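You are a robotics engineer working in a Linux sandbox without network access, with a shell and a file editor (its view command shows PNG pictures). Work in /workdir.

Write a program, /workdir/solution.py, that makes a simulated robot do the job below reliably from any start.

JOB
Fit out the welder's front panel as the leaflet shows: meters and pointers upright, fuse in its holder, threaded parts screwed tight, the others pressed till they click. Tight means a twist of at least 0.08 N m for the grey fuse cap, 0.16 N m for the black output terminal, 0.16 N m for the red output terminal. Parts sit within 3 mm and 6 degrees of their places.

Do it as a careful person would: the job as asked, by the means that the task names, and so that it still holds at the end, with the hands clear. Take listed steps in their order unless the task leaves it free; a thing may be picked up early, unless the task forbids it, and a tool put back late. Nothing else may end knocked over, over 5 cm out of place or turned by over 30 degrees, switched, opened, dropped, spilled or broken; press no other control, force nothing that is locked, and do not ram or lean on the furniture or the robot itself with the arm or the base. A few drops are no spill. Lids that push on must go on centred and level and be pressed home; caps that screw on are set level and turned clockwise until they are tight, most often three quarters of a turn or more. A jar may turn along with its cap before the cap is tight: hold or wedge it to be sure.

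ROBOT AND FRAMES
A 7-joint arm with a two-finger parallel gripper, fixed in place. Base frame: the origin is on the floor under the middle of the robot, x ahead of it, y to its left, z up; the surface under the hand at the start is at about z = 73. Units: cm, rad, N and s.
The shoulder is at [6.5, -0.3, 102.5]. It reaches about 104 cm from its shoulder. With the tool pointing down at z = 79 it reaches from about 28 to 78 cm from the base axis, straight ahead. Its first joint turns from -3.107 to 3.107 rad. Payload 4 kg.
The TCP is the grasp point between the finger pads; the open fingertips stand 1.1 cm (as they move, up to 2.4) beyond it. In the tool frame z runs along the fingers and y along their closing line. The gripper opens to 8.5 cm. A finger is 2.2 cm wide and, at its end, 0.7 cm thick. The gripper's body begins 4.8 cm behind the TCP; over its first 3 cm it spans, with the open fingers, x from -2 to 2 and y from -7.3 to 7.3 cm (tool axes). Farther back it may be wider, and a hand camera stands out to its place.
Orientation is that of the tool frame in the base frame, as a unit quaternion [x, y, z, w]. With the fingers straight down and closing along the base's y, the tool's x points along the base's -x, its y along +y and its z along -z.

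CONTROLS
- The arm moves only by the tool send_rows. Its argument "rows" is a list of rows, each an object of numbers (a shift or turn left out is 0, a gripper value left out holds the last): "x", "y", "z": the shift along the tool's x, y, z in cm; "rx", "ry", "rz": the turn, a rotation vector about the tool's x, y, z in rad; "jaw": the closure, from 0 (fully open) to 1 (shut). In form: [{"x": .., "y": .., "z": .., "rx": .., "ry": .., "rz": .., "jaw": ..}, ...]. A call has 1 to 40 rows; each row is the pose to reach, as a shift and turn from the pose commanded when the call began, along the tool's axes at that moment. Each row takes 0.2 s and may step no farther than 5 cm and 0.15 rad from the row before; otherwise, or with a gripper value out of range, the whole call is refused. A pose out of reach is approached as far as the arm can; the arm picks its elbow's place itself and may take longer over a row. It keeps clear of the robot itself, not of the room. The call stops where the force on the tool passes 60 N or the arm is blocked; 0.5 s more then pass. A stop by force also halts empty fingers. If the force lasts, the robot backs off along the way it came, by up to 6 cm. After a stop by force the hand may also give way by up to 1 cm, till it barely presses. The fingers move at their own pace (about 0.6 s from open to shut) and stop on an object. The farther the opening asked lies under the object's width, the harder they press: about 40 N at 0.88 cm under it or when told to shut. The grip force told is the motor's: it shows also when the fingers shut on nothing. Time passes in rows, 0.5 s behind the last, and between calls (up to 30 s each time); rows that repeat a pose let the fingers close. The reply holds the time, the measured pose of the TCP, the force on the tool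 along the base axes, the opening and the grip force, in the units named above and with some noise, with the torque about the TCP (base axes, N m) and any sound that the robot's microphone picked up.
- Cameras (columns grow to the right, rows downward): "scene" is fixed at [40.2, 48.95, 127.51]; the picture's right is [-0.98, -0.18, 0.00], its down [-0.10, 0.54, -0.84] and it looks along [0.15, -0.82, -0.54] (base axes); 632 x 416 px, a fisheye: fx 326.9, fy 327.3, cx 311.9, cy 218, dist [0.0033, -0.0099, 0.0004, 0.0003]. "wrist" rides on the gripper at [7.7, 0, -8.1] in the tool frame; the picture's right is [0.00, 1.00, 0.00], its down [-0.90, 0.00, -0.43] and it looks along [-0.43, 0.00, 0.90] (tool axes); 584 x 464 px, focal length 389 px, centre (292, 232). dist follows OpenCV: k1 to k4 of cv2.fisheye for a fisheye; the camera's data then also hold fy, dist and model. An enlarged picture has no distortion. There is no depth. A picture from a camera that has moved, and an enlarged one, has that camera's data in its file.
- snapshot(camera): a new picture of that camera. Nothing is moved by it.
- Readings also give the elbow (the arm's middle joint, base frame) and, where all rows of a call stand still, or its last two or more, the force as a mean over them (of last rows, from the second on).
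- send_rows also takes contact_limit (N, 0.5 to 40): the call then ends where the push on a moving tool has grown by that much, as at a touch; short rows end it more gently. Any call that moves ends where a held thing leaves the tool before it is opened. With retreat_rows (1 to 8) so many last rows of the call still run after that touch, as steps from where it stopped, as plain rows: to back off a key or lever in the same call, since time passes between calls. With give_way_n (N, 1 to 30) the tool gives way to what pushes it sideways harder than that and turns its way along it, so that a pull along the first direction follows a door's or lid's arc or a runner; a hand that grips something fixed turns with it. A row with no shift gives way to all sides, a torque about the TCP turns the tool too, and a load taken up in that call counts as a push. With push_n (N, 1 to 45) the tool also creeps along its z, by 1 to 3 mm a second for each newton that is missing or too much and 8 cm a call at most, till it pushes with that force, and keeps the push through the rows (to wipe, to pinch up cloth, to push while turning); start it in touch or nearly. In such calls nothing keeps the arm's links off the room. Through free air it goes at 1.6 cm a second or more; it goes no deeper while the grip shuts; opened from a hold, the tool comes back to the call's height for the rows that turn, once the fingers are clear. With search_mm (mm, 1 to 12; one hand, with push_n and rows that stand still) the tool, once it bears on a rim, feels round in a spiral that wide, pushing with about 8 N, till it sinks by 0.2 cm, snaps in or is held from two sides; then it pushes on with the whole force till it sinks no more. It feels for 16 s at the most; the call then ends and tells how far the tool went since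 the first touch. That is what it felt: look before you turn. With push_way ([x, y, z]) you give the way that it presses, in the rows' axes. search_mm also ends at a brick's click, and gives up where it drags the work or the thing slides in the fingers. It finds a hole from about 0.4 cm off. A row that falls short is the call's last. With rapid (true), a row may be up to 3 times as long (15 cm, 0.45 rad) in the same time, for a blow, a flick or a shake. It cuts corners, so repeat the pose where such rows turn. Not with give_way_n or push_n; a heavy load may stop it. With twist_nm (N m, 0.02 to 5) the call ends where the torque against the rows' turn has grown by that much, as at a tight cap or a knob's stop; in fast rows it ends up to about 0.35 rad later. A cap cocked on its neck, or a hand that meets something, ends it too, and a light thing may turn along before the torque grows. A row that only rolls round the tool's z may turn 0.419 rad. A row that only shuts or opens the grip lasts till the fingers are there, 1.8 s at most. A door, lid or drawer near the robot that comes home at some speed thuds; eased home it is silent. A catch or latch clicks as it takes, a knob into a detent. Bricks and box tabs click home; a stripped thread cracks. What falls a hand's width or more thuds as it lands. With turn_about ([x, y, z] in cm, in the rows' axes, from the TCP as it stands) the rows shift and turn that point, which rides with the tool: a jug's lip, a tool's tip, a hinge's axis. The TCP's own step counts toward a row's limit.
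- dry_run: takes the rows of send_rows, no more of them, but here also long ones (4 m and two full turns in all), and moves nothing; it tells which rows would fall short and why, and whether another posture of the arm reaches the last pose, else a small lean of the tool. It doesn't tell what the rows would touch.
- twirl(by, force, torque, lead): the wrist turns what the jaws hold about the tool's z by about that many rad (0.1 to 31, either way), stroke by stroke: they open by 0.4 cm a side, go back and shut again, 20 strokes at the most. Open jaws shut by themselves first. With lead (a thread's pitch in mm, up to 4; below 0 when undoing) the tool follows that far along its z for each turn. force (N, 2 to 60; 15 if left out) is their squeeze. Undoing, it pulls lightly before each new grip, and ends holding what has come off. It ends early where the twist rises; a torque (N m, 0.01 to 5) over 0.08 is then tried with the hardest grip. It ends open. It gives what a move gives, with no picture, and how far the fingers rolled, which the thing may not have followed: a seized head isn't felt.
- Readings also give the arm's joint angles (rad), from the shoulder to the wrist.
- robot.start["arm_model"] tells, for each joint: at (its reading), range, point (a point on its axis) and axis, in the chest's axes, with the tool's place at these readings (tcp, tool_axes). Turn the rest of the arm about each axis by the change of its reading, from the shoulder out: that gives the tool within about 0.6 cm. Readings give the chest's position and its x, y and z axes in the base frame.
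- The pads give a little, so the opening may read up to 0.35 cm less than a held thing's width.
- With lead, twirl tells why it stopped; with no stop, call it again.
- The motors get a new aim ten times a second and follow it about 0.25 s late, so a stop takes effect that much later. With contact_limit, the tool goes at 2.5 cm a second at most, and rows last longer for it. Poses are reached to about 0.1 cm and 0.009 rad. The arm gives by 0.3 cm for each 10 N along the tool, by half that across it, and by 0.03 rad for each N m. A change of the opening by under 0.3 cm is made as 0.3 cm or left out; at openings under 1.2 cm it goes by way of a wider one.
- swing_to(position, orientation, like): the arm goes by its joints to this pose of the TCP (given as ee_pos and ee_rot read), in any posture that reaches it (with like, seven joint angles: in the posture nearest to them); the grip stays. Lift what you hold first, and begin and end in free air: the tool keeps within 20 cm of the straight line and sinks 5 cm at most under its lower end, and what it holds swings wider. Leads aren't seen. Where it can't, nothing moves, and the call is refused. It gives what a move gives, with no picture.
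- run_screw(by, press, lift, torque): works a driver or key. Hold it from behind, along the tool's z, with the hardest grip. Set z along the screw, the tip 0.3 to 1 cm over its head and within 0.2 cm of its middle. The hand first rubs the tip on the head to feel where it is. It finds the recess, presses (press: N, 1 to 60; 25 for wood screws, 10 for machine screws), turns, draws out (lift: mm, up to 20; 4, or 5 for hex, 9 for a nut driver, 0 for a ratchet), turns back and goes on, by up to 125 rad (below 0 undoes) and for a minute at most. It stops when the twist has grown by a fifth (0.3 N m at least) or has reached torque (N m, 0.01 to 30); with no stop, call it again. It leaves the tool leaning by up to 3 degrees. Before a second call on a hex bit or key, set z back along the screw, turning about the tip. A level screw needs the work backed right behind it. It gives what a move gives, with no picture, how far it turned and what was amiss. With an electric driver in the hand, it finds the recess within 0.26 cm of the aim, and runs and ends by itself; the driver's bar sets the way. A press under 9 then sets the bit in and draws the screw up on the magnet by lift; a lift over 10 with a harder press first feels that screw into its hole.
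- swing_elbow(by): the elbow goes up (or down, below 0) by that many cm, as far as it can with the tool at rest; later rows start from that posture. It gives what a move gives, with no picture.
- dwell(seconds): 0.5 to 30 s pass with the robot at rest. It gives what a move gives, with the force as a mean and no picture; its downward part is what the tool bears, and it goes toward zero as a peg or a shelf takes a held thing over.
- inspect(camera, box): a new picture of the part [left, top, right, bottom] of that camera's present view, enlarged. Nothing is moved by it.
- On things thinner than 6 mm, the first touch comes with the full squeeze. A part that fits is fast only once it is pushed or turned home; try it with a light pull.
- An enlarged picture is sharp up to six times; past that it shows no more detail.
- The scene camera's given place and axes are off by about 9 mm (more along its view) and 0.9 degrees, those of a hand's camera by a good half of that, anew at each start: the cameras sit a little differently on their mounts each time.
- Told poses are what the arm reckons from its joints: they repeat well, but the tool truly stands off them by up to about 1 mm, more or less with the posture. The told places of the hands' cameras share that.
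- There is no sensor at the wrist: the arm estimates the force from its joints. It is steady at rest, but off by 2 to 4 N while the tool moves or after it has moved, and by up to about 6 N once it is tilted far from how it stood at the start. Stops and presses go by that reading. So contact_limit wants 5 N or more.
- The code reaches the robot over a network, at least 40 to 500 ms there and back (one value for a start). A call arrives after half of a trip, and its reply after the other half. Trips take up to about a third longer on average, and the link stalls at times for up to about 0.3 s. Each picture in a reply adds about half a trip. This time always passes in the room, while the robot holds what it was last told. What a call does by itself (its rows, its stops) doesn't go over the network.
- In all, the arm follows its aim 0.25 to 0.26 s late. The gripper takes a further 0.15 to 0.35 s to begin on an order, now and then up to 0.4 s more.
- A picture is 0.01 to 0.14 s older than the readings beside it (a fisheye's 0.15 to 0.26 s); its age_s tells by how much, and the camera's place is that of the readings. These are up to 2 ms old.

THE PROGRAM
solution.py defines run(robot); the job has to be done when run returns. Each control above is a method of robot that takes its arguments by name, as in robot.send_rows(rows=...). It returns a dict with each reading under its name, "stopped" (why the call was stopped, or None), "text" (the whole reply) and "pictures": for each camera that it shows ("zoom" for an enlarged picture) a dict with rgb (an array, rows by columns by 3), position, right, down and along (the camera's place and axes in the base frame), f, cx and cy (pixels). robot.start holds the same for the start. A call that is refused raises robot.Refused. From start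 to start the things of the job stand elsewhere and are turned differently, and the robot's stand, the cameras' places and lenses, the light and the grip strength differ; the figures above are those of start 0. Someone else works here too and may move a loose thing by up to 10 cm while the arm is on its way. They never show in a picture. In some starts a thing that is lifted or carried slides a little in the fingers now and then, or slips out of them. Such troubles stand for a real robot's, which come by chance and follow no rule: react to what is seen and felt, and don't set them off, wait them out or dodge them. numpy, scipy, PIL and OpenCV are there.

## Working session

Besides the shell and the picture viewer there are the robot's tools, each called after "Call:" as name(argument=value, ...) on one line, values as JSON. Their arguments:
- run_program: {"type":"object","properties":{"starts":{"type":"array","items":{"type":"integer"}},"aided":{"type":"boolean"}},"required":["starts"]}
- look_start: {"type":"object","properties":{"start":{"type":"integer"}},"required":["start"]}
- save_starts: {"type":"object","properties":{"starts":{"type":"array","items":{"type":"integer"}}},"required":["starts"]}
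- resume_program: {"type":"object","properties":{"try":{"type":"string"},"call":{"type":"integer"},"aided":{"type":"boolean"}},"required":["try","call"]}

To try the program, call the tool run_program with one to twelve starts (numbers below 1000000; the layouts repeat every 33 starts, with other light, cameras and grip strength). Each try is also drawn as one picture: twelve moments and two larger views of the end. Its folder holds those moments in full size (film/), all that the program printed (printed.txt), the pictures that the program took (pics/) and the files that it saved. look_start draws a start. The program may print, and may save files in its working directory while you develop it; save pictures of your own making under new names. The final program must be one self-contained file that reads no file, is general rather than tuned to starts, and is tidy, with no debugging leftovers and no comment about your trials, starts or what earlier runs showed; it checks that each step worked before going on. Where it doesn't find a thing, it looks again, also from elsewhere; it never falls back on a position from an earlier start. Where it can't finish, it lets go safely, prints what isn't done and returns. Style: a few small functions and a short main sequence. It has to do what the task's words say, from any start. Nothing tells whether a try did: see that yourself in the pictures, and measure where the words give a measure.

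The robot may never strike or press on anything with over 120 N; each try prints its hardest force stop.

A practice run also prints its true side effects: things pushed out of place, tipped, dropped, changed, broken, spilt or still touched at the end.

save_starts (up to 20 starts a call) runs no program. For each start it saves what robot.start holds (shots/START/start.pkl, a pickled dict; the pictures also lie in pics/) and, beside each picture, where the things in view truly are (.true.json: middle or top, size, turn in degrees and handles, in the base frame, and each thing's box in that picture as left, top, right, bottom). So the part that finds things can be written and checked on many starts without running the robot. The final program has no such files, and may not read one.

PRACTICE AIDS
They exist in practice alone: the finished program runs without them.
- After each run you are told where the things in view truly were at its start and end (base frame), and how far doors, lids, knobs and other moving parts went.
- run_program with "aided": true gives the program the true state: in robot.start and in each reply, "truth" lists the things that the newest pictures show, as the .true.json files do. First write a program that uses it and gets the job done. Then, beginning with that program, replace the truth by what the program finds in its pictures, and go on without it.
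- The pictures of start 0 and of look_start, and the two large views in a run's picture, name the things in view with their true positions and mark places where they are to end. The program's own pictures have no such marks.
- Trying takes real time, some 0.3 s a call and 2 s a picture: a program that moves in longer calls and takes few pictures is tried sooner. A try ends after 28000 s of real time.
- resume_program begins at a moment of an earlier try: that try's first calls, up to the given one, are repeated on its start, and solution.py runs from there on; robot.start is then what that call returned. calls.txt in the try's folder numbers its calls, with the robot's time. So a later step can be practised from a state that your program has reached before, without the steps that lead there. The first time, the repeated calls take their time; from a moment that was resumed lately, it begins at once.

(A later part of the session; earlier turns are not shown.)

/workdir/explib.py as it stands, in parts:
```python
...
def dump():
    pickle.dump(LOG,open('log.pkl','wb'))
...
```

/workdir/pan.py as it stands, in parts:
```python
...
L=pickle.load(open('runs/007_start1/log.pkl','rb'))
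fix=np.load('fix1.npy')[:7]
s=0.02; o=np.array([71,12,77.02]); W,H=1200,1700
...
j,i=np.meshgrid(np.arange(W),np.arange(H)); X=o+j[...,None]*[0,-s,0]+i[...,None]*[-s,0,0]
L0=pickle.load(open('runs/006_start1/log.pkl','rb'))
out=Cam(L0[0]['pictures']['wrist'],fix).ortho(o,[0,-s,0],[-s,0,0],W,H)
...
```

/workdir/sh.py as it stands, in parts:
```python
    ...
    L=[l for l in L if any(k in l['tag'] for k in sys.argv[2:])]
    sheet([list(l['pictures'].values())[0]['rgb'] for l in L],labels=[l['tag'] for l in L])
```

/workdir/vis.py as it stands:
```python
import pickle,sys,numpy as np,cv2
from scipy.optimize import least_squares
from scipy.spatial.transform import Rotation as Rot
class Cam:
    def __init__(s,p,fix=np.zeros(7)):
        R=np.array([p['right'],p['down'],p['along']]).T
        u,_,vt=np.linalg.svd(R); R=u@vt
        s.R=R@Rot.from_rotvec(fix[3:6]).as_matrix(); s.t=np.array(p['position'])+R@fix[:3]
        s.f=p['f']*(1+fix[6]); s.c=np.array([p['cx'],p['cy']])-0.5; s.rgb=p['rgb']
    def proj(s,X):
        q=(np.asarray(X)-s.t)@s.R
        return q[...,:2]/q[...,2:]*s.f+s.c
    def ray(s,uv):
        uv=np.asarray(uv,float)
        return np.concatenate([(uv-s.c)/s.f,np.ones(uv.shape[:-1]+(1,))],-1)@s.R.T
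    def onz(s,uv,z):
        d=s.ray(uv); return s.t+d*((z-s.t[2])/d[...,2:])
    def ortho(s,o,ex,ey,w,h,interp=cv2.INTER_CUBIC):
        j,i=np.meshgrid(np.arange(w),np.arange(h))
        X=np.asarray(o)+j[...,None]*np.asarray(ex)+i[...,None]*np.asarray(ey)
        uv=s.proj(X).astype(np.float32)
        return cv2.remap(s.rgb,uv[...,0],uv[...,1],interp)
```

```bash
cd /workdir; cat $(ls -d runs/*|tail -1)/printed.txt | cut -c1-420 | sed "s/the commanded pose.*//; s/'mean force[^']*', //; s/F\[[^]]*\]//" | head -24
```

```text
twirl: t286.7 p[48.96, 2.44, 80.32] yaw14.3 tilt0.1  M[-0.05, 0.04, 0.12] gap3.77 g0.1 ['fingers rolled: 0.209', 'strokes: 2', 'stopped: the twist at the wrist rose to the torque asked for']
[([49.1, 2.5, 78.3], 173.0, 0)]
grip: t288.0 p[48.96, 2.44, 80.33] yaw14.3 tilt0.1  M[-0.06, 0.05, 0.11] gap2.48 g38.3 ['mean force: [-0.17, -1.04, -0.33]']
[([49.1, 2.5, 78.3], 173.0, 0)]
12.6 0.38 [([49.1, 2.5, 78.3], 171.0, 0)] False
11.3 0.26 [([49.1, 2.5, 78.3], 170.0, 0)] False
9.5 0.36 [([49.1, 2.5, 78.3], 168.0, 0)] False
7.8 0.38 [([49.1, 2.5, 78.3], 167.0, 0)] False
6.3 0.27 [([49.1, 2.5, 78.3], 167.0, 0)] False
4.6 0.41 [([49.1, 2.5, 78.3], 167.0, 0)] False
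2.6 0.3 [([49.1, 2.5, 78.3], 167.0, 0)] False
1.0 0.45 [([49.1, 2.5, 78.3], 167.0, 0)] False
[([49.1, 2.5, 78.3], 167.0, 0)]
twirl 0.16: t312.1 p[49.0, 2.48, 80.34] yaw-2.7 tilt0.1  M[-0.02, -0.05, 0.14] gap3.66 g0.1 ['fingers rolled: 0.017', 'strokes: 2', 'stopped: the twist at the wrist rose to the torque asked for']
[([49.1, 2.5, 78.3], 170.0, 0)]
twirl 0.24: t324.6 p[49.0, 2.49, 80.36] yaw-12.5 tilt0.2  M[0.03, -0.06, 0.13] gap3.81 g0.1 ['fingers rolled: 0.035', 'strokes: 2', 'stopped: the twist at the wrist rose to the torque asked for']
[([49.1, 2.5, 78.3], 169.0, 0)]
twirl 0.32: t336.9 p[49.03, 2.49, 80.38] yaw-28.0 tilt0.2  M[-0.12, 0.13, 0.14] gap3.77 g0.0 ['fingers rolled: 0.035', 'strokes: 2', 'stopped: the twist at the wrist rose to the torque asked for']
[([49.1, 2.5, 78.3], 171.0, 0)]
twirl 0.48: t346.3 p[49.08, 2.49, 80.38] yaw-114.2 tilt-0.2  M[-0.08, 0.09, 0.24] gap3.77 g0.0 ['fingers rolled: 1.501', 'strokes: 2']
[([49.1, 2.5, 78.3], 167.0, 0)]
twirl 0.72: t355.1 p[49.11, 2.47, 80.37] yaw160.3 tilt-0.3  M[-0.2, -0.16, 0.11] gap3.77 g0.1 ['fingers rolled: 1.501', 'strokes: 2']
[([49.1, 2.5, 78.3], 167.0, 0)]
twirl: t362.2 p[46.94, 0.23, 87.9] yaw112.3 tilt-0.1  M[-0.01, -0.05, 0.12] gap0.0 g27.6 ['fingers rolled: 0.0', 'strokes: 0', 'stopped: the jaws are shut, and hold nothing']
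```

```bash
cd /workdir
cat > lab.py <<'E'
from vis import *
L=pickle.load(open('runs/006_start1/log.pkl','rb')); fix=np.load('fix1.npy')[:7]
C=[Cam(l['pictures']['wrist'],fix) for l in L]
px=lambda x,y:((x-480)*.02,(782.5-y)*.02)
boxes={'title':(228,130,732,170),'POWER':(194,638,305,662),'HOT':(444,638,515,662),'FAULT':(655,638,762,662),'ARC':(42,920,237,946),'CURRENT':(404,955,557,979),'HOTSTART':(723,919,915,944),'MAINS':(104,1174,214,1198),'FUSE':(434,1188,523,1212),'REMOTE':(734,1179,863,1202),'minus':(361,1309,406,1330),'plus':(549,1308,599,1359)}
M=[]
for n,(a,b,c,d) in boxes.items(): M.append((*px((a+c)/2,(b+d)/2),(c-a)*.01,(d-b)*.01))
for u,r in ((-6.8,1.67),(0,2.37),(6.8,1.67)):
    for a in np.radians(np.arange(-120,121,30)): M.append((u+r*np.sin(a),-1.2+r*np.cos(a),.15,.15))
M=np.array(M); out=[]
for c in [C[i] for i in (0,2,3,4,6,7,8,10)]:
    res=[]
    for u,v,w,h in M:
        m=0.25; s=0.02; W=int(2*(w+m)/s); H=int(2*(h+m)/s)
        o=np.array([55.35+v+H*s/2,2.4-u+W*s/2,77.02])
        g=c.ortho(o,[0,-s,0],[-s,0,0],W+1,H+1,cv2.INTER_LINEAR).astype(float).mean(2)
        edge=np.r_[g[0],g[-1],g[:,0],g[:,-1]]; bg=np.median(edge); g=g-bg
        if g.max()<40 or np.percentile(np.abs(edge-bg),97)>0.25*g.max() or bg<30: res.append((np.nan,np.nan)); continue
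        g=np.clip(g-0.15*g.max(),0,None); mo=cv2.moments(g)
        res.append((u+(mo['m10']/mo['m00']-W/2)*s,v-(mo['m01']/mo['m00']-H/2)*s))
    res=np.array(res); ok=~np.isnan(res[:,0]); t=ok&(np.arange(len(M))>=12)
    A,_=cv2.estimateAffinePartial2D(res[t],M[t,:2],ransacReprojThreshold=0.1)
    print(ok.sum(),A.round(4).ravel())
    out.append(res-np.nanmean(res[t]-M[t,:2],0))
out=np.array(out); m=np.nanmedian(out,0); sd=np.nanstd(out,0)
for k,n in enumerate(boxes): print(n,m[k].round(3),sd[k].round(3),(m[k]-M[k,:2]).round(2),M[k,2:].round(2))
d=m[12:]-np.repeat([[-6.8,-1.2],[0,-1.2],[6.8,-1.2]],9,0); print(np.hypot(*d.T).reshape(3,9).round(3)); print(np.degrees(np.arctan2(*d.T)).reshape(3,9).round(1))
E
python3 lab.py
```

```text
39 [ 1.0031e+00  3.0000e-04  5.3700e-02 -3.0000e-04  1.0031e+00  1.5400e-02]
39 [ 1.0001e+00  3.0000e-04  2.2800e-02 -3.0000e-04  1.0001e+00 -2.5000e-02]
39 [ 9.997e-01 -9.000e-04 -4.700e-03  9.000e-04  9.997e-01  3.500e-03]
39 [ 1.0009e+00  3.0000e-04  1.2200e-02 -3.0000e-04  1.0009e+00  1.0400e-02]
33 [ 1.0005e+00  0.0000e+00  1.7800e-02 -0.0000e+00  1.0005e+00 -9.0000e-04]
38 [ 1.0018e+00  1.0000e-04  1.4500e-02 -1.0000e-04  1.0018e+00  4.8000e-03]
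38 [ 1.0017e+00  4.0000e-04  2.5300e-02 -4.0000e-04  1.0017e+00 -4.6400e-02]
39 [ 1.0008e+00 -1.0000e-04 -2.1700e-02  1.0000e-04  1.0008e+00 -7.8000e-03]
title [ 0.017 12.662] [0.047 0.009] [0.02 0.01] [5.04 0.4 ]
POWER [-4.574  2.665] [0.023 0.005] [0.04 0.02] [1.11 0.24]
HOT [-0.061  2.675] [0.014 0.006] [-0.05  0.02] [0.71 0.24]
FAULT [4.495 2.661] [0.018 0.005] [-0.07  0.01] [1.07 0.24]
ARC [-6.803 -2.984] [0.031 0.001] [0.01 0.03] [1.95 0.26]
CURRENT [-0.04  -3.667] [0.021 0.006] [-0.05  0.02] [1.53 0.24]
HOTSTART [ 6.756 -2.961] [0.043 0.003] [-0.02  0.02] [1.92 0.25]
MAINS [-6.427 -8.046] [0.019 0.007] [-0.01  0.02] [1.1  0.24]
FUSE [-5.000e-03 -8.323e+00] [0.025 0.004] [0.03 0.03] [0.89 0.24]
REMOTE [ 6.316 -8.126] [0.034 0.012] [-0.05  0.03] [1.29 0.23]
minus [ -1.926 -10.708] [0.013 0.007] [0.   0.03] [0.45 0.21]
plus [  1.874 -10.997] [0.008 0.006] [-0.01  0.02] [0.5  0.51]
[[1.657 1.66  1.668 1.674 1.667 1.668 1.658 1.687 1.69 ]
 [2.359 2.358 2.365 2.371 2.363 2.365 2.362 2.37  2.375]
 [1.669 1.67  1.695 1.687 1.668 1.66  1.661 1.675 1.681]]
[[-1.201e+02 -8.950e+01 -5.950e+01 -2.990e+01 -3.000e-01  3.040e+01
   6.030e+01  9.010e+01  1.200e+02]
 [-1.197e+02 -8.960e+01 -5.990e+01 -3.010e+01  1.000e-01  2.970e+01
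   6.020e+01  9.000e+01  1.201e+02]
 [-1.200e+02 -8.960e+01 -5.990e+01 -3.050e+01 -5.000e-01  2.980e+01
   5.960e+01  9.000e+01  1.204e+02]]
```

```bash
cd /workdir; mkdir -p src; cat > src/a_head.py <<'E'
"""Fits out the welder's front panel in the order of its leaflet.

Lengths are in cm and angles in radians. A tool pose is (x, y, z, yaw, tilt): yaw is the
heading of the tool's x (the camera's side), and a positive tilt leans the fingers that way.
A part's own frame has its foot at the origin, z along its axis and y along its pointer.
"""
import cv2
import numpy as np
from scipy.optimize import least_squares
from scipy.spatial.transform import Rotation

UP = np.array([0.0, 0.0, 1.0])
DEG = np.pi / 180


def wrap(angle, period=2 * np.pi):
    return (angle + period / 2) % period - period / 2


def unit(v):
    return v / np.maximum(np.linalg.norm(v, axis=-1, keepdims=True), 1e-9)


def heading(v):
    return np.arctan2(v[1], v[0])


def frame(origin=(0, 0, 0), yaw=0.0, pitch=0.0, spin=0.0):
    """The 4x4 pose that is turned about z, then y, then z again."""
    pose = np.eye(4)
    pose[:3, :3] = Rotation.from_euler("ZYZ", [yaw, pitch, spin]).as_matrix()
    pose[:3, 3] = origin
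    return pose


def nudged(pose, change):
    """The pose after a shift and a turn (six numbers) along its own axes."""
    step = frame(change[:3])
    step[:3, :3] = Rotation.from_rotvec(change[3:6]).as_matrix()
    return pose @ step


def apply(pose, points):
    return np.asarray(points, float) @ pose[:3, :3].T + pose[:3, 3]


inverse = np.linalg.inv
E
cat > src/b_arm.py <<'E'


# ---------------------------------------------------------------- the arm

SHOULDER = np.array([6.0, 0.0, 102.5])
UPPER_ARM, FOREARM, HAND = 42.1, 31.4, 30.95
CAMERA = np.array([7.7, 0.0, -8.1])
CAMERA_LEAN = 25.5 * DEG
WIDEST = 8.5


def tool_frame(pose):
    return frame(pose[:3], pose[3], np.pi - pose[4], np.pi)


def bearing(point):
    return heading(np.asarray(point[:2]) - SHOULDER[:2])


def radius(point):
    return np.linalg.norm(np.asarray(point[:2]) - SHOULDER[:2])


def tip_length(gap):
    """How far the fingertips stand beyond the TCP at this opening."""
    return min(np.sqrt(5.71 ** 2 - (gap / 2 - 0.49) ** 2) - 3.25, 2.4)


def tool_pose(point, yaw, tilt=0.0):
    """A pose whose yaw lies within half a turn of the wrist's middle."""
    return np.r_[point[:3], bearing(point) + wrap(yaw - bearing(point)), tilt]


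def between(start, end, step=4.0):
    """Poses from start to end, each within one row's step of the last."""
    change = end - start
    count = max(np.linalg.norm(change[:3]) / step, np.abs(change[3:]).sum() / 0.13, 1)
    return np.linspace(start, end, int(np.ceil(count)) + 1)[1:]


class Arm:
    """Moves the tool, and keeps track of its commanded and its measured pose."""

    def __init__(self, robot):
        self.robot = robot
        self.camera_error = np.zeros(7)
        self.note(robot.start)

    def note(self, reply, aimed=None):
        self.reply = reply
        self.gap = reply["finger_gap"]
        self.tool = frame(reply["ee_pos"])
        self.tool[:3, :3] = Rotation.from_quat(reply["ee_rot"]).as_matrix()
        self.aim = self.tool
        if aimed is not None and not reply["stopped"]:
            miss = inverse(aimed) @ self.tool
            if np.linalg.norm(miss[:3, 3]) < 0.5:
                self.aim = nudged(aimed, 0.25 * self.twist(miss))
        near = bearing(self.tool[:3, 3]) + reply["joint angles"][6]
        yaw = near + wrap(heading(self.tool[:3, 1]) + np.pi / 2 - near)
        self.pose = np.r_[self.tool[:3, 3], yaw, np.arctan2(self.tool[2, 0], -self.tool[2, 2])]
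        return reply

    @staticmethod
    def twist(pose):
        return np.r_[pose[:3, 3], Rotation.from_matrix(pose[:3, :3]).as_rotvec()]

    def follow(self, poses, gap=None, **options):
        """Runs through the poses; tells whether it got to the last."""
        for first in range(0, len(poses), 38):
            frames = [tool_frame(pose) for pose in poses[first:first + 38]]
            rows = [dict(zip(("x", "y", "z", "rx", "ry", "rz"), self.twist(inverse(self.aim) @ f).tolist()))
                    for f in frames]
            if gap is not None:
                rows[0]["jaw"] = 1 - min(gap / WIDEST, 1)
            if self.note(self.robot.send_rows(rows=rows, **options), frames[-1])["stopped"]:
                return False
        return np.linalg.norm(self.pose[:3] - poses[-1][:3]) < 0.6

    def move(self, *goals, step=4.0, **options):
        starts = (self.pose,) + goals[:-1]
        return self.follow(np.vstack([between(a, b, step) for a, b in zip(starts, goals)]), **options)

    def set_gap(self, gap):
        self.note(self.robot.send_rows(rows=[{"jaw": 1 - min(gap / WIDEST, 1)}]), self.aim)

    def swing(self, pose):
        """Goes to the pose by the joints, into the posture with the elbow up."""
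        like = [bearing(pose), 0.5, 0.0, 1.4, 0.0, 1.1, pose[3] - bearing(pose)]
        turn = Rotation.from_matrix(tool_frame(pose)[:3, :3]).as_quat()
        self.note(self.robot.swing_to(position=pose[:3].tolist(), orientation=turn.tolist(),
                                      like=[float(q) for q in like]))

    def look(self, box=None):
        if box is None:
            return View(self.robot.snapshot(camera="wrist")["pictures"]["wrist"], self.camera_error)
        return View(self.robot.inspect(camera="wrist", box=box)["pictures"]["zoom"], self.camera_error)


def viewpoint(target, distance, yaw, tilt=CAMERA_LEAN):
    """The tool pose from which the camera has the target in the middle of its picture."""
    along = np.array([-np.sin(CAMERA_LEAN), 0, np.cos(CAMERA_LEAN)])
    turn = tool_frame([0, 0, 0, yaw, tilt])[:3, :3]
    return tool_pose(target - turn @ (CAMERA + distance * along), yaw, tilt)
E
cat > src/c_view.py <<'E'


# ---------------------------------------------------------------- pictures

class View:
    """A picture of the wrist camera, with the camera's corrected pose."""

    def __init__(self, picture, error):
        self.picture, self.rgb = picture, picture["rgb"]
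        told = frame(picture["position"])
        axes = np.column_stack([picture["right"], picture["down"], picture["along"]])
        told[:3, :3] = Rotation.from_matrix(axes).as_matrix()
        self.pose = nudged(told, error)
        self.eye = self.pose[:3, 3]
        self.focus = picture["f"] * (1 + error[6])
        self.centre = np.array([picture["cx"], picture["cy"]]) - 0.5

    def project(self, points):
        seen = (points - self.eye) @ self.pose[:3, :3]
        return seen[..., :2] / np.maximum(seen[..., 2:], 0.1) * self.focus + self.centre

    def rays(self, pixels):
        flat = (np.asarray(pixels, float) - self.centre) / self.focus
        return np.concatenate([flat, np.ones_like(flat[..., :1])], -1) @ self.pose[:3, :3].T

    def on_level(self, pixels, z):
        rays = self.rays(pixels)
        return self.eye + rays * (z - self.eye[2]) / np.minimum(rays[..., 2:], -1e-3)

    def inside(self, pixels, margin=0):
        return ((pixels >= margin) & (pixels <= np.array(self.rgb.shape[1::-1]) - 1 - margin)).all(-1)


def sample(image, pixels, border=cv2.BORDER_CONSTANT):
    """The image's values at a two-dimensional array of pixel places."""
    return cv2.remap(image, pixels.astype(np.float32), None, cv2.INTER_LINEAR, borderMode=border)


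def grid(half_x, half_y, step):
    x, y = np.meshgrid(np.arange(-round(half_x / step), round(half_x / step) + 1) * step,
                       np.arange(-round(half_y / step), round(half_y / step) + 1) * step)
    return np.dstack([x, y, 0 * x])
E
cat > src/d_panel.py <<'E'


# ---------------------------------------------------------------- the panel

BENCH_Z, PANEL_RISE = 73.0, 4.0
# The white print on the panel: middle of the ink (x to the right, y up) and half its size.
WORDS = [(0.02, 12.66, 5.05, 0.4), (-4.57, 2.665, 1.15, 0.25), (-0.06, 2.675, 0.75, 0.25),
         (4.5, 2.66, 1.15, 0.25), (-6.8, -2.985, 1.95, 0.25), (-0.04, -3.665, 1.55, 0.25),
         (6.76, -2.96, 1.95, 0.25), (-6.43, -8.045, 1.1, 0.25), (0.0, -8.325, 0.9, 0.25),
         (6.32, -8.125, 1.35, 0.25), (-1.925, -10.71, 0.45, 0.2), (1.875, -11.0, 0.5, 0.5)]
TICKS = [(x + r * np.sin(a), -1.2 + r * np.cos(a), 0.15, 0.15)
         for x, r in ((-6.8, 1.672), (0.0, 2.365), (6.8, 1.672)) for a in np.arange(-120, 121, 30) * DEG]
MARKS = np.array(WORDS + TICKS)


def spot_panel(view, z, yaws):
    """The panel's rough pose in a picture, from the pattern of its print."""
    cells = grid(9, 13.5, 0.25)
    pattern = sum((np.abs(cells[..., :2] - m[:2]) <= m[2:]).all(-1) * (1.0 if m[2] > 0.2 else 0.5) for m in MARKS)
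    pattern = cv2.GaussianBlur(pattern.astype(np.float32), (0, 0), 0.8)
    ink = cv2.morphologyEx(view.rgb.min(2), cv2.MORPH_TOPHAT, np.ones((9, 9), np.uint8))
    ink = cv2.GaussianBlur(np.sqrt(ink, dtype=np.float32), (0, 0), 1.0)
    middle, area = view.on_level(view.centre, z), grid(42, 42, 0.25)
    best = (0.0, None)
    for yaw in yaws:
        points = apply(frame(middle, yaw), area)
        seen = sample(ink, view.project(points))
        seen[::2, ::2] += 0.5
        _, score, _, (x, y) = cv2.minMaxLoc(cv2.matchTemplate(seen, pattern, cv2.TM_CCOEFF_NORMED))
        if score > best[0]:
            best = (score, frame(points[y + pattern.shape[0] // 2, x + pattern.shape[1] // 2], yaw))
    return best[1]


def read_marks(view, panel):
    """The marks that show clearly near where they are expected: their panel points and pixels."""
    grey, points, pixels = view.rgb.mean(2, dtype=np.float32), [], []
    for x, y, half_x, half_y in MARKS:
        cells = grid(half_x + 0.28, half_y + 0.28, 0.03) + [x, y, 0]
        places = view.project(apply(panel, cells))
        patch = sample(grey, places)
        rim = np.r_[patch[0], patch[-1], patch[:, 0], patch[:, -1]]
        patch, rim = patch - np.median(rim), rim - np.median(rim)
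        if view.inside(places).all() and patch.max() > max(20, 3 * np.percentile(np.abs(rim), 97)):
            ink = np.clip(patch - 0.2 * patch.max(), 0, None)
            points.append([x, y, 0])
            pixels.append(view.project(apply(panel, np.tensordot(ink, cells, 2) / ink.sum())))
    return np.reshape(points, (-1, 3)), np.reshape(pixels, (-1, 2))


def match_panel(view, panel):
    """The panel's pose fitted to its marks in one picture, with those marks; None if too few agree."""
    for _ in range(3):
        points, pixels = read_marks(view, panel)
        if len(points) < 10:
            return None
        fit, good = cv2.estimateAffinePartial2D(points[:, :2].copy(), view.on_level(pixels, panel[2, 3])[:, :2].copy(),
                                                ransacReprojThreshold=0.15)
        panel, good = frame([*fit[:, 2], panel[2, 3]], heading(fit[:, 0])), good.ravel() > 0
    return (panel, points[good], pixels[good]) if good.sum() >= max(10, 0.7 * len(good)) else None


def find_panel(view, yaws):
    rough = spot_panel(view, BENCH_Z + PANEL_RISE, yaws)
    return None if rough is None else match_panel(view, rough)


def calibrate(sightings):
    """The camera's mounting error and the panel's pose that explain all sightings together."""
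    first = sightings[0][1]

    def misses(x):
        panel = nudged(first, np.r_[x[7:10], 0, 0, x[10]])
        seen = [(View(view.picture, x[:7]).project(apply(panel, points)) - pixels).ravel()
                for view, _, points, pixels in sightings]
        return np.concatenate(seen + [x[:7] / [1, 1, 1, 0.02, 0.02, 0.02, 0.001], x[9:10] / 0.05])

    x = least_squares(misses, np.zeros(11), loss="soft_l1", f_scale=0.5, x_scale="jac").x
    return x[:7], nudged(first, np.r_[x[7:10], 0, 0, x[10]])
E
cat > t1.py <<'E'
import pickle,time,json,glob
exec(''.join(open(f).read() for f in sorted(glob.glob('src/[a-d]_*.py'))))
PAN={}
for i in range(33):
    s=pickle.load(open(f'shots/{i}/start.pkl','rb')); v=View(s['pictures']['wrist'],np.zeros(7)); t=time.time()
    r=spot_panel(v,77,np.arange(-180,0,2)*DEG); m=match_panel(v,r)
    if m: PAN[i]=m[0]
    print(i,r[:2,3].round(1),round(heading(r[:,0])/DEG), m and (m[0][:2,3].round(1),round(heading(m[0][:,0])/DEG,1),len(m[1])),round(time.time()-t,1),end=' | ' if i%2==0 else '\n')
pickle.dump(PAN,open('pan0.pkl','wb'))
E
python3 t1.py | sed 's/np.float64//g; s/array//g'
```

```text
0 [14.3 59.6] -90 None 1.0 | 1 [55.3  1.8] -90 (([55.3,  1.8]), (-90.4), 39) 1.1
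2 [55.5 12.5] -90 (([55.5, 12.6]), (-90.0), 37) 1.1 | 3 [ 47.7 -29.9] -134 (([ 47.6, -30. ]), (-134.7), 36) 1.1
4 [59.7 12.9] -90 None 1.0 | 5 [47.7 30.1] -46 (([47.7, 30.2]), (-45.4), 28) 0.9
6 [66.5 18.4] -90 (([66.5, 18.4]), (-89.9), 22) 0.7 | 7 [55.2  2.8] -90 (([55.2,  2.9]), (-89.5), 37) 0.7
8 [55.   7.3] -90 (([55. ,  7.2]), (-90.0), 38) 0.8 | 9 [56.2  9.1] -90 None 0.7
10 [54.2 23.3] -44 (([54. , 23.3]), (-45.0), 28) 0.7 | 11 [-7.4 47.6] -44 None 0.8
12 [50.6 11.9] -90 (([50.7, 12. ]), (-89.6), 34) 0.8 | 13 [23.9 54.8] -90 None 0.7
14 [56.5 18.1] -90 (([56.5, 18.1]), (-89.9), 35) 0.7 | 15 [66.3  2.1] -90 (([66.2,  2.2]), (-89.8), 33) 0.7
16 [54.1 18.2] -90 (([54.3, 18.1]), (-90.0), 16) 0.7 | 17 [55.2 28.8] -90 (([55.2, 28.7]), (-90.7), 23) 0.7
18 [26.1 50.5] -44 (([26.1, 50.6]), (-44.8), 30) 0.7 | 19 [60.7 12.6] -90 (([60.7, 12.6]), (-90.4), 23) 0.7
20 [50.4  2.8] -90 (([50.5,  2.9]), (-90.5), 37) 1.0 | 21 [65.1  7.2] -90 (([65.1,  7.2]), (-90.1), 38) 1.0
22 [61.4 16. ] -46 (([61.4, 16. ]), (-44.9), 29) 1.0 | 23 [ 47.8 -30.3] -136 (([ 47.9, -30.4]), (-135.1), 39) 0.9
24 [-12.2  37.1] -46 None 0.9 | 25 [ 64.1 -45.2] -2 None 0.9
26 [54.4 12.2] -90 (([54.5, 12.1]), (-90.1), 39) 1.0 | 27 [55.2 13. ] -90 (([55.1, 12.9]), (-90.5), 39) 1.0
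28 [56.2 30. ] -44 (([56.3, 30. ]), (-45.0), 10) 1.0 | 29 [ 66.8 -17.4] -90 None 0.9
30 [60.5 11.6] -90 (([60.5, 11.6]), (-90.1), 37) 1.0 | 31 [54.6  2.9] -90 (([54.6,  2.8]), (-90.0), 36) 1.0
32 [61.4 17.9] -90 (([61.3, 18. ]), (-89.7), 34) 1.0 | 
```

```bash
cd /workdir; cat > t2.py <<'E'
import pickle,time,json,glob
exec(''.join(open(f).read() for f in sorted(glob.glob('src/[a-d]_*.py'))))
PAN=pickle.load(open('pan0.pkl','rb'))
im=np.full((760,1100,3),255,np.uint8); f=lambda p:(int(620+p[0]*10),int(480-p[1]*10))
cv2.rectangle(im,f((-11.8,15)),f((11.8,-15)),(0,0,0),1)
for g in range(-60,50,10): cv2.putText(im,str(g),f((g,-27)),0,0.4,(0,0,0)); cv2.putText(im,str(g),f((-61,g)),0,0.4,(0,0,0))
for i,P in PAN.items():
    T={}
    for c in ['scene','wrist']:
        for th in json.load(open(f'shots/{i}/pics/000_{c}.true.json'))['things']: T[(th['name'],tuple(th['centre']))]=th
    for (n,c),th in T.items():
        p=apply(inverse(P),c)
        col=(0,0,255) if 'pilot' in n else (255,0,0) if 'stand' in n else (0,160,0) if 'leaflet' in n else (255,0,255) if n=='panel fuse' else (0,0,0)
        cv2.circle(im,f(p),3,col,-1)
        if 'leaflet' in n: print(p.round(1),th['yaw'])
cv2.imwrite('view/a.png',im)
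E
python3 t2.py
```

```text
[ 5.9 30.1  9.3] -91.0
[ 2.1 30.1  9.3] -85.0
[10.  27.1  9.3] -93.0
[ 9.2 28.2  9.3] -89.0
```

View /workdir/view/a.png

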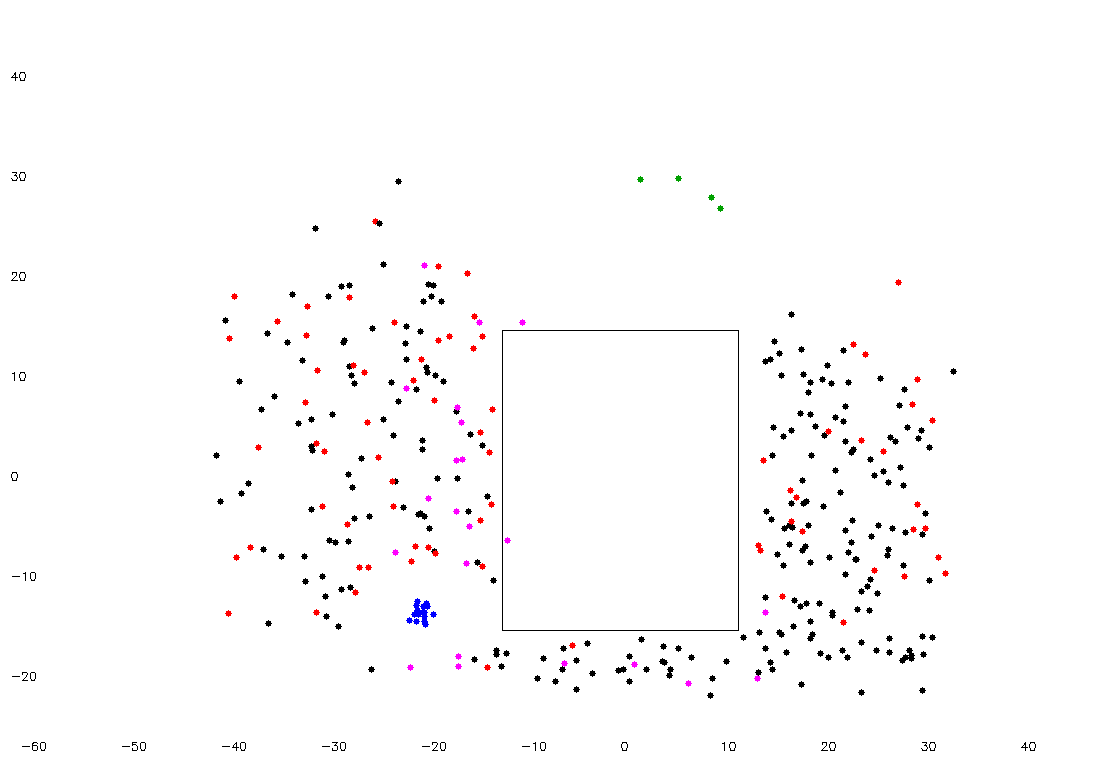

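```bash
cd /workdir; df -h . | tail -1
mkdir -p dev; cat > dev/log.py <<'E'


import pickle, time, traceback
class Logged:
    def __init__(s, robot):
        s.robot, s.start, s.Refused, s.calls = robot, robot.start, robot.Refused, []
        s.calls.append(('start', {}, {k: v for k, v in robot.start.items() if k != 'pictures'}))
    def __getattr__(s, name):
        def call(**kw):
            try:
                r = getattr(s.robot, name)(**kw)
            except s.Refused as e:
                s.calls.append((name, kw, {'refused': str(e)})); raise
            s.calls.append((name, kw, {k: v for k, v in r.items() if k != 'pictures'}))
            return r
        return call
NOTE = []
_run = run
def run(robot):
    global ROBOT
    ROBOT = Logged(robot); t = time.time(); c = time.process_time()
    try:
        _run(ROBOT)
    except Exception:
        print(traceback.format_exc())
    pickle.dump((ROBOT.calls, NOTE), open('calls.pkl', 'wb'))
    print('real', round(time.time() - t), 'cpu', round(time.process_time() - c))
E
cat > dev/survey.py <<'E'


def run(robot):
    arm = Arm(robot)
    arm.move(np.r_[arm.pose[:2], 110, arm.pose[3:]], gap=WIDEST)
    first = np.clip(bearing(arm.pose), -0.5, 0.5)
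    for k, way in enumerate([first, 0.0, 0.7, -0.7, 1.4, -1.4]):
        pose = viewpoint(np.r_[SHOULDER[:2] + 54 * np.array([np.cos(way), np.sin(way)]), 77], 42, way)
        arm.swing(pose) if k == 0 else arm.move(pose)
        found = find_panel(arm.look(), way + np.arange(-170, -10, 2) * DEG)
        if found: break
    panel = found[0]; sight = []; up = heading(panel[:3, 1]); print('found at', k)
    for turn, tilt, dist in ((0, 25.5, 28), (-100, 0, 34), (0, 0, 30), (100, 15, 32)):
        arm.move(viewpoint(apply(panel, [0, -1, 0]), dist, bearing(panel[:3, 3]) + turn * DEG, tilt * DEG)); robot.dwell(seconds=0.5)
        v = arm.look(); f = find_panel(v, heading(panel[:3, 0]) + np.array([-2, 0, 2]) * DEG)
        if f: sight.append((v, *f))
    arm.camera_error, panel = calibrate(sight)
    print(len(sight), arm.camera_error.round(4), panel[:3, 3].round(2), heading(panel[:3, 0]) / DEG)
    NOTE.append((arm.camera_error, panel))
    for u, v in ((-30, -10), (-30, 16), (0, 12), (24, 10), (24, -10), (0, -14)):
        t = apply(panel, [u, v, -4]); way = bearing(t)
        t[:2] = SHOULDER[:2] + np.clip(radius(t), 42, 74) * np.array([np.cos(way), np.sin(way)])
        print(arm.move(viewpoint(t, 42, way)), arm.reply['joint angles']); arm.look()
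E
cat src/[a-d]_*.py dev/survey.py dev/log.py > solution.py
```

```text
/dev/vda        252G  1.6G   80G   2% /
```

Call:
run_program(starts=[0,3,7,11,17,22], aided=true)

```text
start 0: the program ran to its end; ended at 43 s after 27 calls; force stops 0; side effects: none; picture: runs/011_start0/film.png
truly, at the start (base frame, cm): panel fuse middle [31.5, 3.6, 74.9], turned -153.0 degrees; square ammeter middle [50.1, 43.7, 74.5], turned -155.0 degrees; round voltmeter middle [50.9, -6.0, 74.5], turned -25.0 degrees; green pilot light middle [33.4, -11.6, 74.1], turned 49.0 degrees; yellow pilot light middle [46.1, 30.1, 74.1], turned 85.0 degrees; red pilot light middle [32.0, 37.9, 74.1], turned 169.0 degrees; large orange knob middle [40.5, -14.2, 74.0], turned 166.0 degrees; small blue knob middle [34.3, -2.7, 74.0], turned 161.0 degrees; small blue knob middle [40.1, -6.9, 74.0], turned 20.0 degrees; red mains rocker middle [43.4, 52.6, 74.5], turned -163.0 degrees; remote receptacle middle [50.7, 27.7, 74.3], turned 118.0 degrees; grey fuse cap middle [49.6, -13.1, 74.3], turned 118.0 degrees; black output terminal middle [60.1, 53.0, 74.6], turned -54.0 degrees; red output terminal middle [32.5, 15.0, 74.6], turned 35.0 degrees; fuse stand middle [37.0, 32.5, 73.8], turned -90.0 degrees
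truly, at the end (base frame, cm): panel fuse middle [31.5, 3.6, 74.9], turned -153.0 degrees; square ammeter middle [50.1, 43.7, 74.5], turned -155.0 degrees; round voltmeter middle [50.9, -6.0, 74.5], turned -25.0 degrees; green pilot light middle [33.4, -11.6, 74.1], turned 49.0 degrees; yellow pilot light middle [46.1, 30.1, 74.1], turned 85.0 degrees; red pilot light middle [32.0, 37.9, 74.1], turned 169.0 degrees; large orange knob middle [40.5, -14.2, 74.0], turned 166.0 degrees; small blue knob middle [34.3, -2.7, 74.0], turned 161.0 degrees; small blue knob middle [40.1, -6.9, 74.0], turned 20.0 degrees; red mains rocker middle [43.4, 52.6, 74.5], turned -163.0 degrees; remote receptacle middle [50.7, 27.7, 74.3], turned 118.0 degrees; grey fuse cap middle [49.6, -13.1, 74.3], turned 118.0 degrees; black output terminal middle [60.1, 53.0, 74.6], turned -54.0 degrees; red output terminal middle [32.5, 15.0, 74.6], turned 35.0 degrees; fuse stand middle [37.0, 32.5, 73.8], turned -90.0 degrees
found at 0
4 [-0.134  -0.0318 -0.4584 -0.005  -0.0032  0.0045 -0.    ] [50.76 12.57 77.03] -90.44805318941454
True [0.744, 0.222, -0.169, 1.721, 0.066, 0.756, -0.054]
True [0.579, 0.668, -0.058, 1.002, 0.045, 1.028, -0.017]
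True [0.236, 0.278, 0.038, 1.642, -0.037, 0.773, 0.035]
True [-0.049, 0.227, 0.208, 1.71, -0.093, 0.766, 0.084]
True [-0.061, -0.108, 0.234, 2.07, 0.049, 0.728, -0.052]
True [0.264, -0.089, -0.117, 2.054, -0.019, 0.728, 0.021]
real 18 cpu 2

start 3: the program ran to its end; ended at 41 s after 27 calls; force stops 0; side effects: none; picture: runs/011_start3/film.png
truly, at the start (base frame, cm): panel fuse middle [68.7, -31.1, 74.9], turned 2.0 degrees; square ammeter middle [75.8, -23.1, 74.5], turned 36.0 degrees; round voltmeter middle [28.5, -48.9, 74.5], turned 67.0 degrees; green pilot light middle [39.2, -56.3, 74.1], turned -176.0 degrees; yellow pilot light middle [75.3, -6.6, 74.1], turned -57.0 degrees; red pilot light middle [66.6, -7.0, 74.1], turned -113.0 degrees; large orange knob middle [39.2, -44.7, 74.0], turned -36.0 degrees; small blue knob middle [29.9, -22.6, 74.0], turned -23.0 degrees; small blue knob middle [23.6, -29.7, 74.0], turned -160.0 degrees; red mains rocker middle [72.5, -14.2, 74.5], turned 76.0 degrees; remote receptacle middle [63.3, -14.0, 74.3], turned -27.0 degrees; grey fuse cap middle [19.0, -33.7, 74.3], turned 95.0 degrees; black output terminal middle [35.8, -12.2, 74.6], turned -178.0 degrees; red output terminal middle [29.7, -38.0, 74.6], turned 67.0 degrees
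truly, at the end (base frame, cm): panel fuse middle [68.7, -31.1, 74.9], turned 2.0 degrees; square ammeter middle [75.8, -23.1, 74.5], turned 36.0 degrees; round voltmeter middle [28.5, -48.9, 74.5], turned 67.0 degrees; green pilot light middle [39.2, -56.3, 74.1], turned -176.0 degrees; yellow pilot light middle [75.3, -6.6, 74.1], turned -57.0 degrees; red pilot light middle [66.6, -7.0, 74.1], turned -113.0 degrees; large orange knob middle [39.2, -44.7, 74.0], turned -36.0 degrees; small blue knob middle [29.9, -22.6, 74.0], turned -23.0 degrees; small blue knob middle [23.6, -29.7, 74.0], turned -160.0 degrees; red mains rocker middle [72.5, -14.2, 74.5], turned 76.0 degrees; remote receptacle middle [63.3, -14.0, 74.3], turned -27.0 degrees; grey fuse cap middle [19.0, -33.7, 74.3], turned 95.0 degrees; black output terminal middle [35.8, -12.2, 74.6], turned -178.0 degrees; red output terminal middle [29.7, -38.0, 74.6], turned 67.0 degrees; fuse stand middle [52.7, -6.7, 73.8], turned -135.0 degrees
found at 0
4 [-0.0781 -0.0856  1.1273 -0.011  -0.0046  0.0021  0.    ] [ 47.92 -30.37  76.92] -134.89264844448041
True [-0.166, 0.246, -0.164, 1.688, 0.079, 0.766, -0.072]
True [-0.297, 0.672, -0.056, 1.004, 0.044, 1.025, -0.023]
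True [-0.628, 0.405, 0.051, 1.456, -0.038, 0.833, 0.03]
True [-0.913, 0.396, 0.187, 1.471, -0.115, 0.836, 0.089]
True [-0.895, -0.044, 0.253, 2.014, 0.012, 0.726, -0.009]
True [-0.604, -0.086, -0.026, 2.053, -0.005, 0.733, 0.012]
real 17 cpu 2

start 7: the program ran to its end; ended at 46 s after 27 calls; force stops 0; side effects: none; picture: runs/011_start7/film.png
truly, at the start (base frame, cm): panel fuse middle [51.9, 19.2, 73.5], turned 50.0 degrees; square ammeter middle [61.9, 19.3, 74.5], turned -99.0 degrees; round voltmeter middle [50.2, -25.7, 74.5], turned -7.0 degrees; green pilot light middle [41.2, -19.6, 74.1], turned 97.0 degrees; yellow pilot light middle [70.8, 25.6, 74.1], turned -169.0 degrees; red pilot light middle [43.7, 29.2, 74.1], turned -164.0 degrees; large orange knob middle [35.7, -2.2, 74.0], turned 175.0 degrees; small blue knob middle [46.0, -19.7, 74.0], turned -77.0 degrees; small blue knob middle [36.4, -12.5, 74.0], turned 137.0 degrees; red mains rocker middle [73.3, 32.2, 74.5], turned 98.0 degrees; remote receptacle middle [37.1, 17.3, 74.3], turned -52.0 degrees; grey fuse cap middle [46.8, -13.5, 74.3], turned -135.0 degrees; black output terminal middle [80.1, 33.6, 74.6], turned -51.0 degrees; red output terminal middle [61.9, -16.1, 74.6], turned -51.0 degrees; panel leaflet middle [85.4, -2.7, 86.3], turned -91.0 degrees
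truly, at the end (base frame, cm): panel fuse middle [51.9, 19.2, 73.5], turned 50.0 degrees; square ammeter middle [61.9, 19.3, 74.5], turned -99.0 degrees; round voltmeter middle [50.2, -25.7, 74.5], turned -7.0 degrees; green pilot light middle [41.2, -19.6, 74.1], turned 97.0 degrees; yellow pilot light middle [70.8, 25.6, 74.1], turned -169.0 degrees; red pilot light middle [43.7, 29.2, 74.1], turned -164.0 degrees; large orange knob middle [35.7, -2.2, 74.0], turned 175.0 degrees; small blue knob middle [46.0, -19.7, 74.0], turned -77.0 degrees; small blue knob middle [36.4, -12.5, 74.0], turned 137.0 degrees; red mains rocker middle [73.3, 32.2, 74.5], turned 98.0 degrees; remote receptacle middle [37.1, 17.3, 74.3], turned -52.0 degrees; grey fuse cap middle [46.8, -13.5, 74.3], turned -135.0 degrees; black output terminal middle [80.1, 33.6, 74.6], turned -51.0 degrees; red output terminal middle [61.9, -16.1, 74.6], turned -51.0 degrees; fuse stand middle [49.0, 23.6, 73.8], turned -115.0 degrees
found at 0
4 [-0.3511 -0.0687 -0.0592 -0.0034  0.0014  0.0092  0.    ] [55.39  2.64 76.96] -90.0505135055325
True [0.251, 0.157, -0.501, 1.82, 0.133, 0.742, -0.12]
True [0.305, 0.672, -0.325, 1.033, 0.257, 1.03, -0.138]
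True [-0.147, 0.37, -0.262, 1.525, 0.143, 0.81, -0.106]
True [-0.422, 0.401, -0.108, 1.459, 0.063, 0.841, -0.047]
True [-0.539, -0.024, -0.033, 1.997, -0.009, 0.723, 0.01]
True [-0.253, -0.084, -0.298, 2.049, -0.047, 0.73, 0.047]
real 19 cpu 2

start 11: the program ran to its end; ended at 42 s after 27 calls; force stops 0; side effects: none; picture: runs/011_start11/film.png
truly, at the start (base frame, cm): panel fuse middle [38.6, 32.0, 74.9], turned 143.0 degrees; square ammeter middle [24.1, 56.8, 74.5], turned -152.0 degrees; round voltmeter middle [76.4, 34.9, 74.5], turned 57.0 degrees; green pilot light middle [69.8, 14.3, 74.1], turned -139.0 degrees; yellow pilot light middle [53.1, 63.4, 74.1], turned -171.0 degrees; red pilot light middle [35.3, 37.6, 74.1], turned 89.0 degrees; large orange knob middle [62.8, 22.5, 74.0], turned 60.0 degrees; small blue knob middle [61.3, 9.0, 74.0], turned 33.0 degrees; small blue knob middle [75.4, 20.1, 74.0], turned 160.0 degrees; red mains rocker middle [26.2, 46.2, 74.5], turned 99.0 degrees; remote receptacle middle [35.4, 50.4, 74.3], turned -51.0 degrees; grey fuse cap middle [58.3, 15.0, 74.3], turned 6.0 degrees; black output terminal middle [40.2, 58.0, 74.6], turned 80.0 degrees; red output terminal middle [71.1, 24.8, 74.6], turned 100.0 degrees; fuse stand middle [31.4, 42.1, 73.8], turned -45.0 degrees
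truly, at the end (base frame, cm): panel fuse middle [38.6, 32.0, 74.9], turned 143.0 degrees; square ammeter middle [24.1, 56.8, 74.5], turned -152.0 degrees; round voltmeter middle [76.4, 34.9, 74.5], turned 57.0 degrees; green pilot light middle [69.8, 14.3, 74.1], turned -139.0 degrees; yellow pilot light middle [53.1, 63.4, 74.1], turned -171.0 degrees; red pilot light middle [35.3, 37.6, 74.1], turned 89.0 degrees; large orange knob middle [62.8, 22.5, 74.0], turned 60.0 degrees; small blue knob middle [61.3, 9.0, 74.0], turned 33.0 degrees; small blue knob middle [75.4, 20.1, 74.0], turned 160.0 degrees; red mains rocker middle [26.2, 46.2, 74.5], turned 99.0 degrees; remote receptacle middle [35.4, 50.4, 74.3], turned -51.0 degrees; grey fuse cap middle [58.3, 15.0, 74.3], turned 6.0 degrees; black output terminal middle [40.2, 58.0, 74.6], turned 80.0 degrees; red output terminal middle [71.1, 24.8, 74.6], turned 100.0 degrees; fuse stand middle [31.4, 42.1, 73.8], turned -45.0 degrees
found at 0
4 [ 0.6439 -0.484  -1.0452  0.003  -0.0213  0.0037 -0.    ] [55.03 37.58 76.96] -45.545025268446594
True [1.042, 0.246, -0.183, 1.689, 0.079, 0.768, -0.07]
True [1.002, 0.672, -0.117, 1.009, 0.096, 1.021, -0.051]
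True [0.649, 0.656, -0.04, 1.03, 0.024, 1.011, -0.009]
True [0.367, 0.661, 0.026, 1.016, -0.028, 1.014, 0.023]
True [0.265, 0.326, 0.059, 1.569, -0.031, 0.799, 0.026]
True [0.485, 0.059, -0.138, 1.911, 0.017, 0.73, -0.012]
real 18 cpu 2

start 17: the program ran to its end; ended at 44 s after 27 calls; force stops 0; side effects: none; picture: runs/011_start17/film.png
truly, at the start (base frame, cm): panel fuse middle [49.3, 40.1, 74.9], turned -121.0 degrees; square ammeter middle [66.7, 47.9, 74.5], turned -179.0 degrees; round voltmeter middle [50.9, 5.5, 74.5], turned -76.0 degrees; green pilot light middle [64.9, -1.1, 74.1], turned 106.0 degrees; yellow pilot light middle [57.7, 52.9, 74.1], turned -64.0 degrees; red pilot light middle [71.7, 43.1, 74.1], turned 78.0 degrees; large orange knob middle [62.3, 6.1, 74.0], turned -150.0 degrees; small blue knob middle [49.4, -1.4, 74.0], turned -60.0 degrees; small blue knob middle [60.3, 13.3, 74.0], turned 178.0 degrees; red mains rocker middle [37.4, 36.6, 74.5], turned -163.0 degrees; remote receptacle middle [55.5, 45.0, 74.3], turned 132.0 degrees; grey fuse cap middle [71.5, 11.4, 74.3], turned 52.0 degrees; black output terminal middle [36.2, 28.6, 74.6], turned 180.0 degrees; red output terminal middle [42.0, 5.1, 74.6], turned 6.0 degrees; fuse stand middle [42.0, 47.5, 73.8], turned -90.0 degrees
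truly, at the end (base frame, cm): panel fuse middle [49.3, 40.1, 74.9], turned -121.0 degrees; square ammeter middle [66.7, 47.9, 74.5], turned -179.0 degrees; round voltmeter middle [50.9, 5.5, 74.5], turned -76.0 degrees; green pilot light middle [64.9, -1.1, 74.1], turned 106.0 degrees; yellow pilot light middle [57.7, 52.9, 74.1], turned -64.0 degrees; red pilot light middle [71.7, 43.1, 74.1], turned 78.0 degrees; large orange knob middle [62.3, 6.1, 74.0], turned -150.0 degrees; small blue knob middle [49.4, -1.4, 74.0], turned -60.0 degrees; small blue knob middle [60.3, 13.3, 74.0], turned 178.0 degrees; red mains rocker middle [37.4, 36.6, 74.5], turned -163.0 degrees; remote receptacle middle [55.5, 45.0, 74.3], turned 132.0 degrees; grey fuse cap middle [71.5, 11.4, 74.3], turned 52.0 degrees; black output terminal middle [36.2, 28.6, 74.6], turned 180.0 degrees; red output terminal middle [42.0, 5.1, 74.6], turned 6.0 degrees; fuse stand middle [42.0, 47.5, 73.8], turned -90.0 degrees
found at 0
4 [-0.59    0.2569 -0.3184  0.0077 -0.0182  0.0008 -0.    ] [55.57 27.45 77.06] -90.60085933605424
True [0.829, 0.578, -0.255, 1.187, 0.199, 0.953, -0.129]
True [0.628, 0.677, -0.188, 1.0, 0.155, 1.031, -0.082]
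True [0.34, 0.497, -0.126, 1.309, 0.087, 0.89, -0.058]
True [0.033, 0.309, -0.021, 1.595, -0.002, 0.787, 0.005]
True [0.044, -0.089, -0.045, 2.053, 0.003, 0.735, -0.003]
True [0.318, -0.009, -0.333, 1.977, -0.012, 0.728, 0.021]
real 17 cpu 2

start 22: the program ran to its end; ended at 45 s after 27 calls; force stops 0; side effects: none; picture: runs/011_start22/film.png
truly, at the start (base frame, cm): panel fuse middle [62.3, -3.6, 74.9], turned -117.0 degrees; square ammeter middle [55.3, 49.4, 74.5], turned 132.0 degrees; round voltmeter middle [49.6, 2.8, 74.5], turned 162.0 degrees; green pilot light middle [66.6, 1.6, 74.1], turned 179.0 degrees; yellow pilot light middle [57.3, 30.0, 74.1], turned 34.0 degrees; red pilot light middle [28.7, 37.6, 74.1], turned -11.0 degrees; large orange knob middle [75.4, -10.1, 74.0], turned 165.0 degrees; small blue knob middle [81.8, 10.5, 74.0], turned -106.0 degrees; small blue knob middle [77.0, 7.4, 74.0], turned 98.0 degrees; red mains rocker middle [55.3, 37.2, 74.5], turned 86.0 degrees; remote receptacle middle [48.4, 24.5, 74.3], turned 32.0 degrees; grey fuse cap middle [85.4, -2.1, 74.3], turned 122.0 degrees; black output terminal middle [30.4, 20.1, 74.6], turned 122.0 degrees; red output terminal middle [68.3, -15.2, 74.6], turned -83.0 degrees; fuse stand middle [38.5, 20.9, 73.8], turned -45.0 degrees
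truly, at the end (base frame, cm): panel fuse middle [62.3, -3.6, 74.9], turned -117.0 degrees; square ammeter middle [55.3, 49.4, 74.5], turned 132.0 degrees; round voltmeter middle [49.6, 2.8, 74.5], turned 162.0 degrees; green pilot light middle [66.6, 1.6, 74.1], turned 179.0 degrees; yellow pilot light middle [57.3, 30.0, 74.1], turned 34.0 degrees; red pilot light middle [28.7, 37.6, 74.1], turned -11.0 degrees; large orange knob middle [75.4, -10.1, 74.0], turned 165.0 degrees; small blue knob middle [81.8, 10.5, 74.0], turned -106.0 degrees; small blue knob middle [77.0, 7.4, 74.0], turned 98.0 degrees; red mains rocker middle [55.3, 37.2, 74.5], turned 86.0 degrees; remote receptacle middle [48.4, 24.5, 74.3], turned 32.0 degrees; grey fuse cap middle [85.4, -2.1, 74.3], turned 122.0 degrees; black output terminal middle [30.4, 20.1, 74.6], turned 122.0 degrees; red output terminal middle [68.3, -15.2, 74.6], turned -83.0 degrees; fuse stand middle [38.5, 20.9, 73.8], turned -45.0 degrees
found at 0
4 [ 0.0131  0.4214 -0.3841 -0.0012  0.0009 -0.0024 -0.    ] [62.   16.32 77.  ] -44.700333406217936
True [-0.22, -0.134, -0.913, 2.042, -0.227, 0.742, 0.248]
True [0.382, 0.607, -0.782, 1.295, 0.579, 0.99, -0.386]
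True [0.01, 0.625, -0.667, 1.216, 0.504, 0.993, -0.316]
True [-0.176, 0.728, -0.583, 1.002, 0.489, 1.068, -0.257]
True [-0.463, 0.541, -0.588, 1.328, 0.426, 0.93, -0.297]
True [-0.639, 0.054, -0.803, 1.939, 0.073, 0.716, -0.059]
real 18 cpu 2
```

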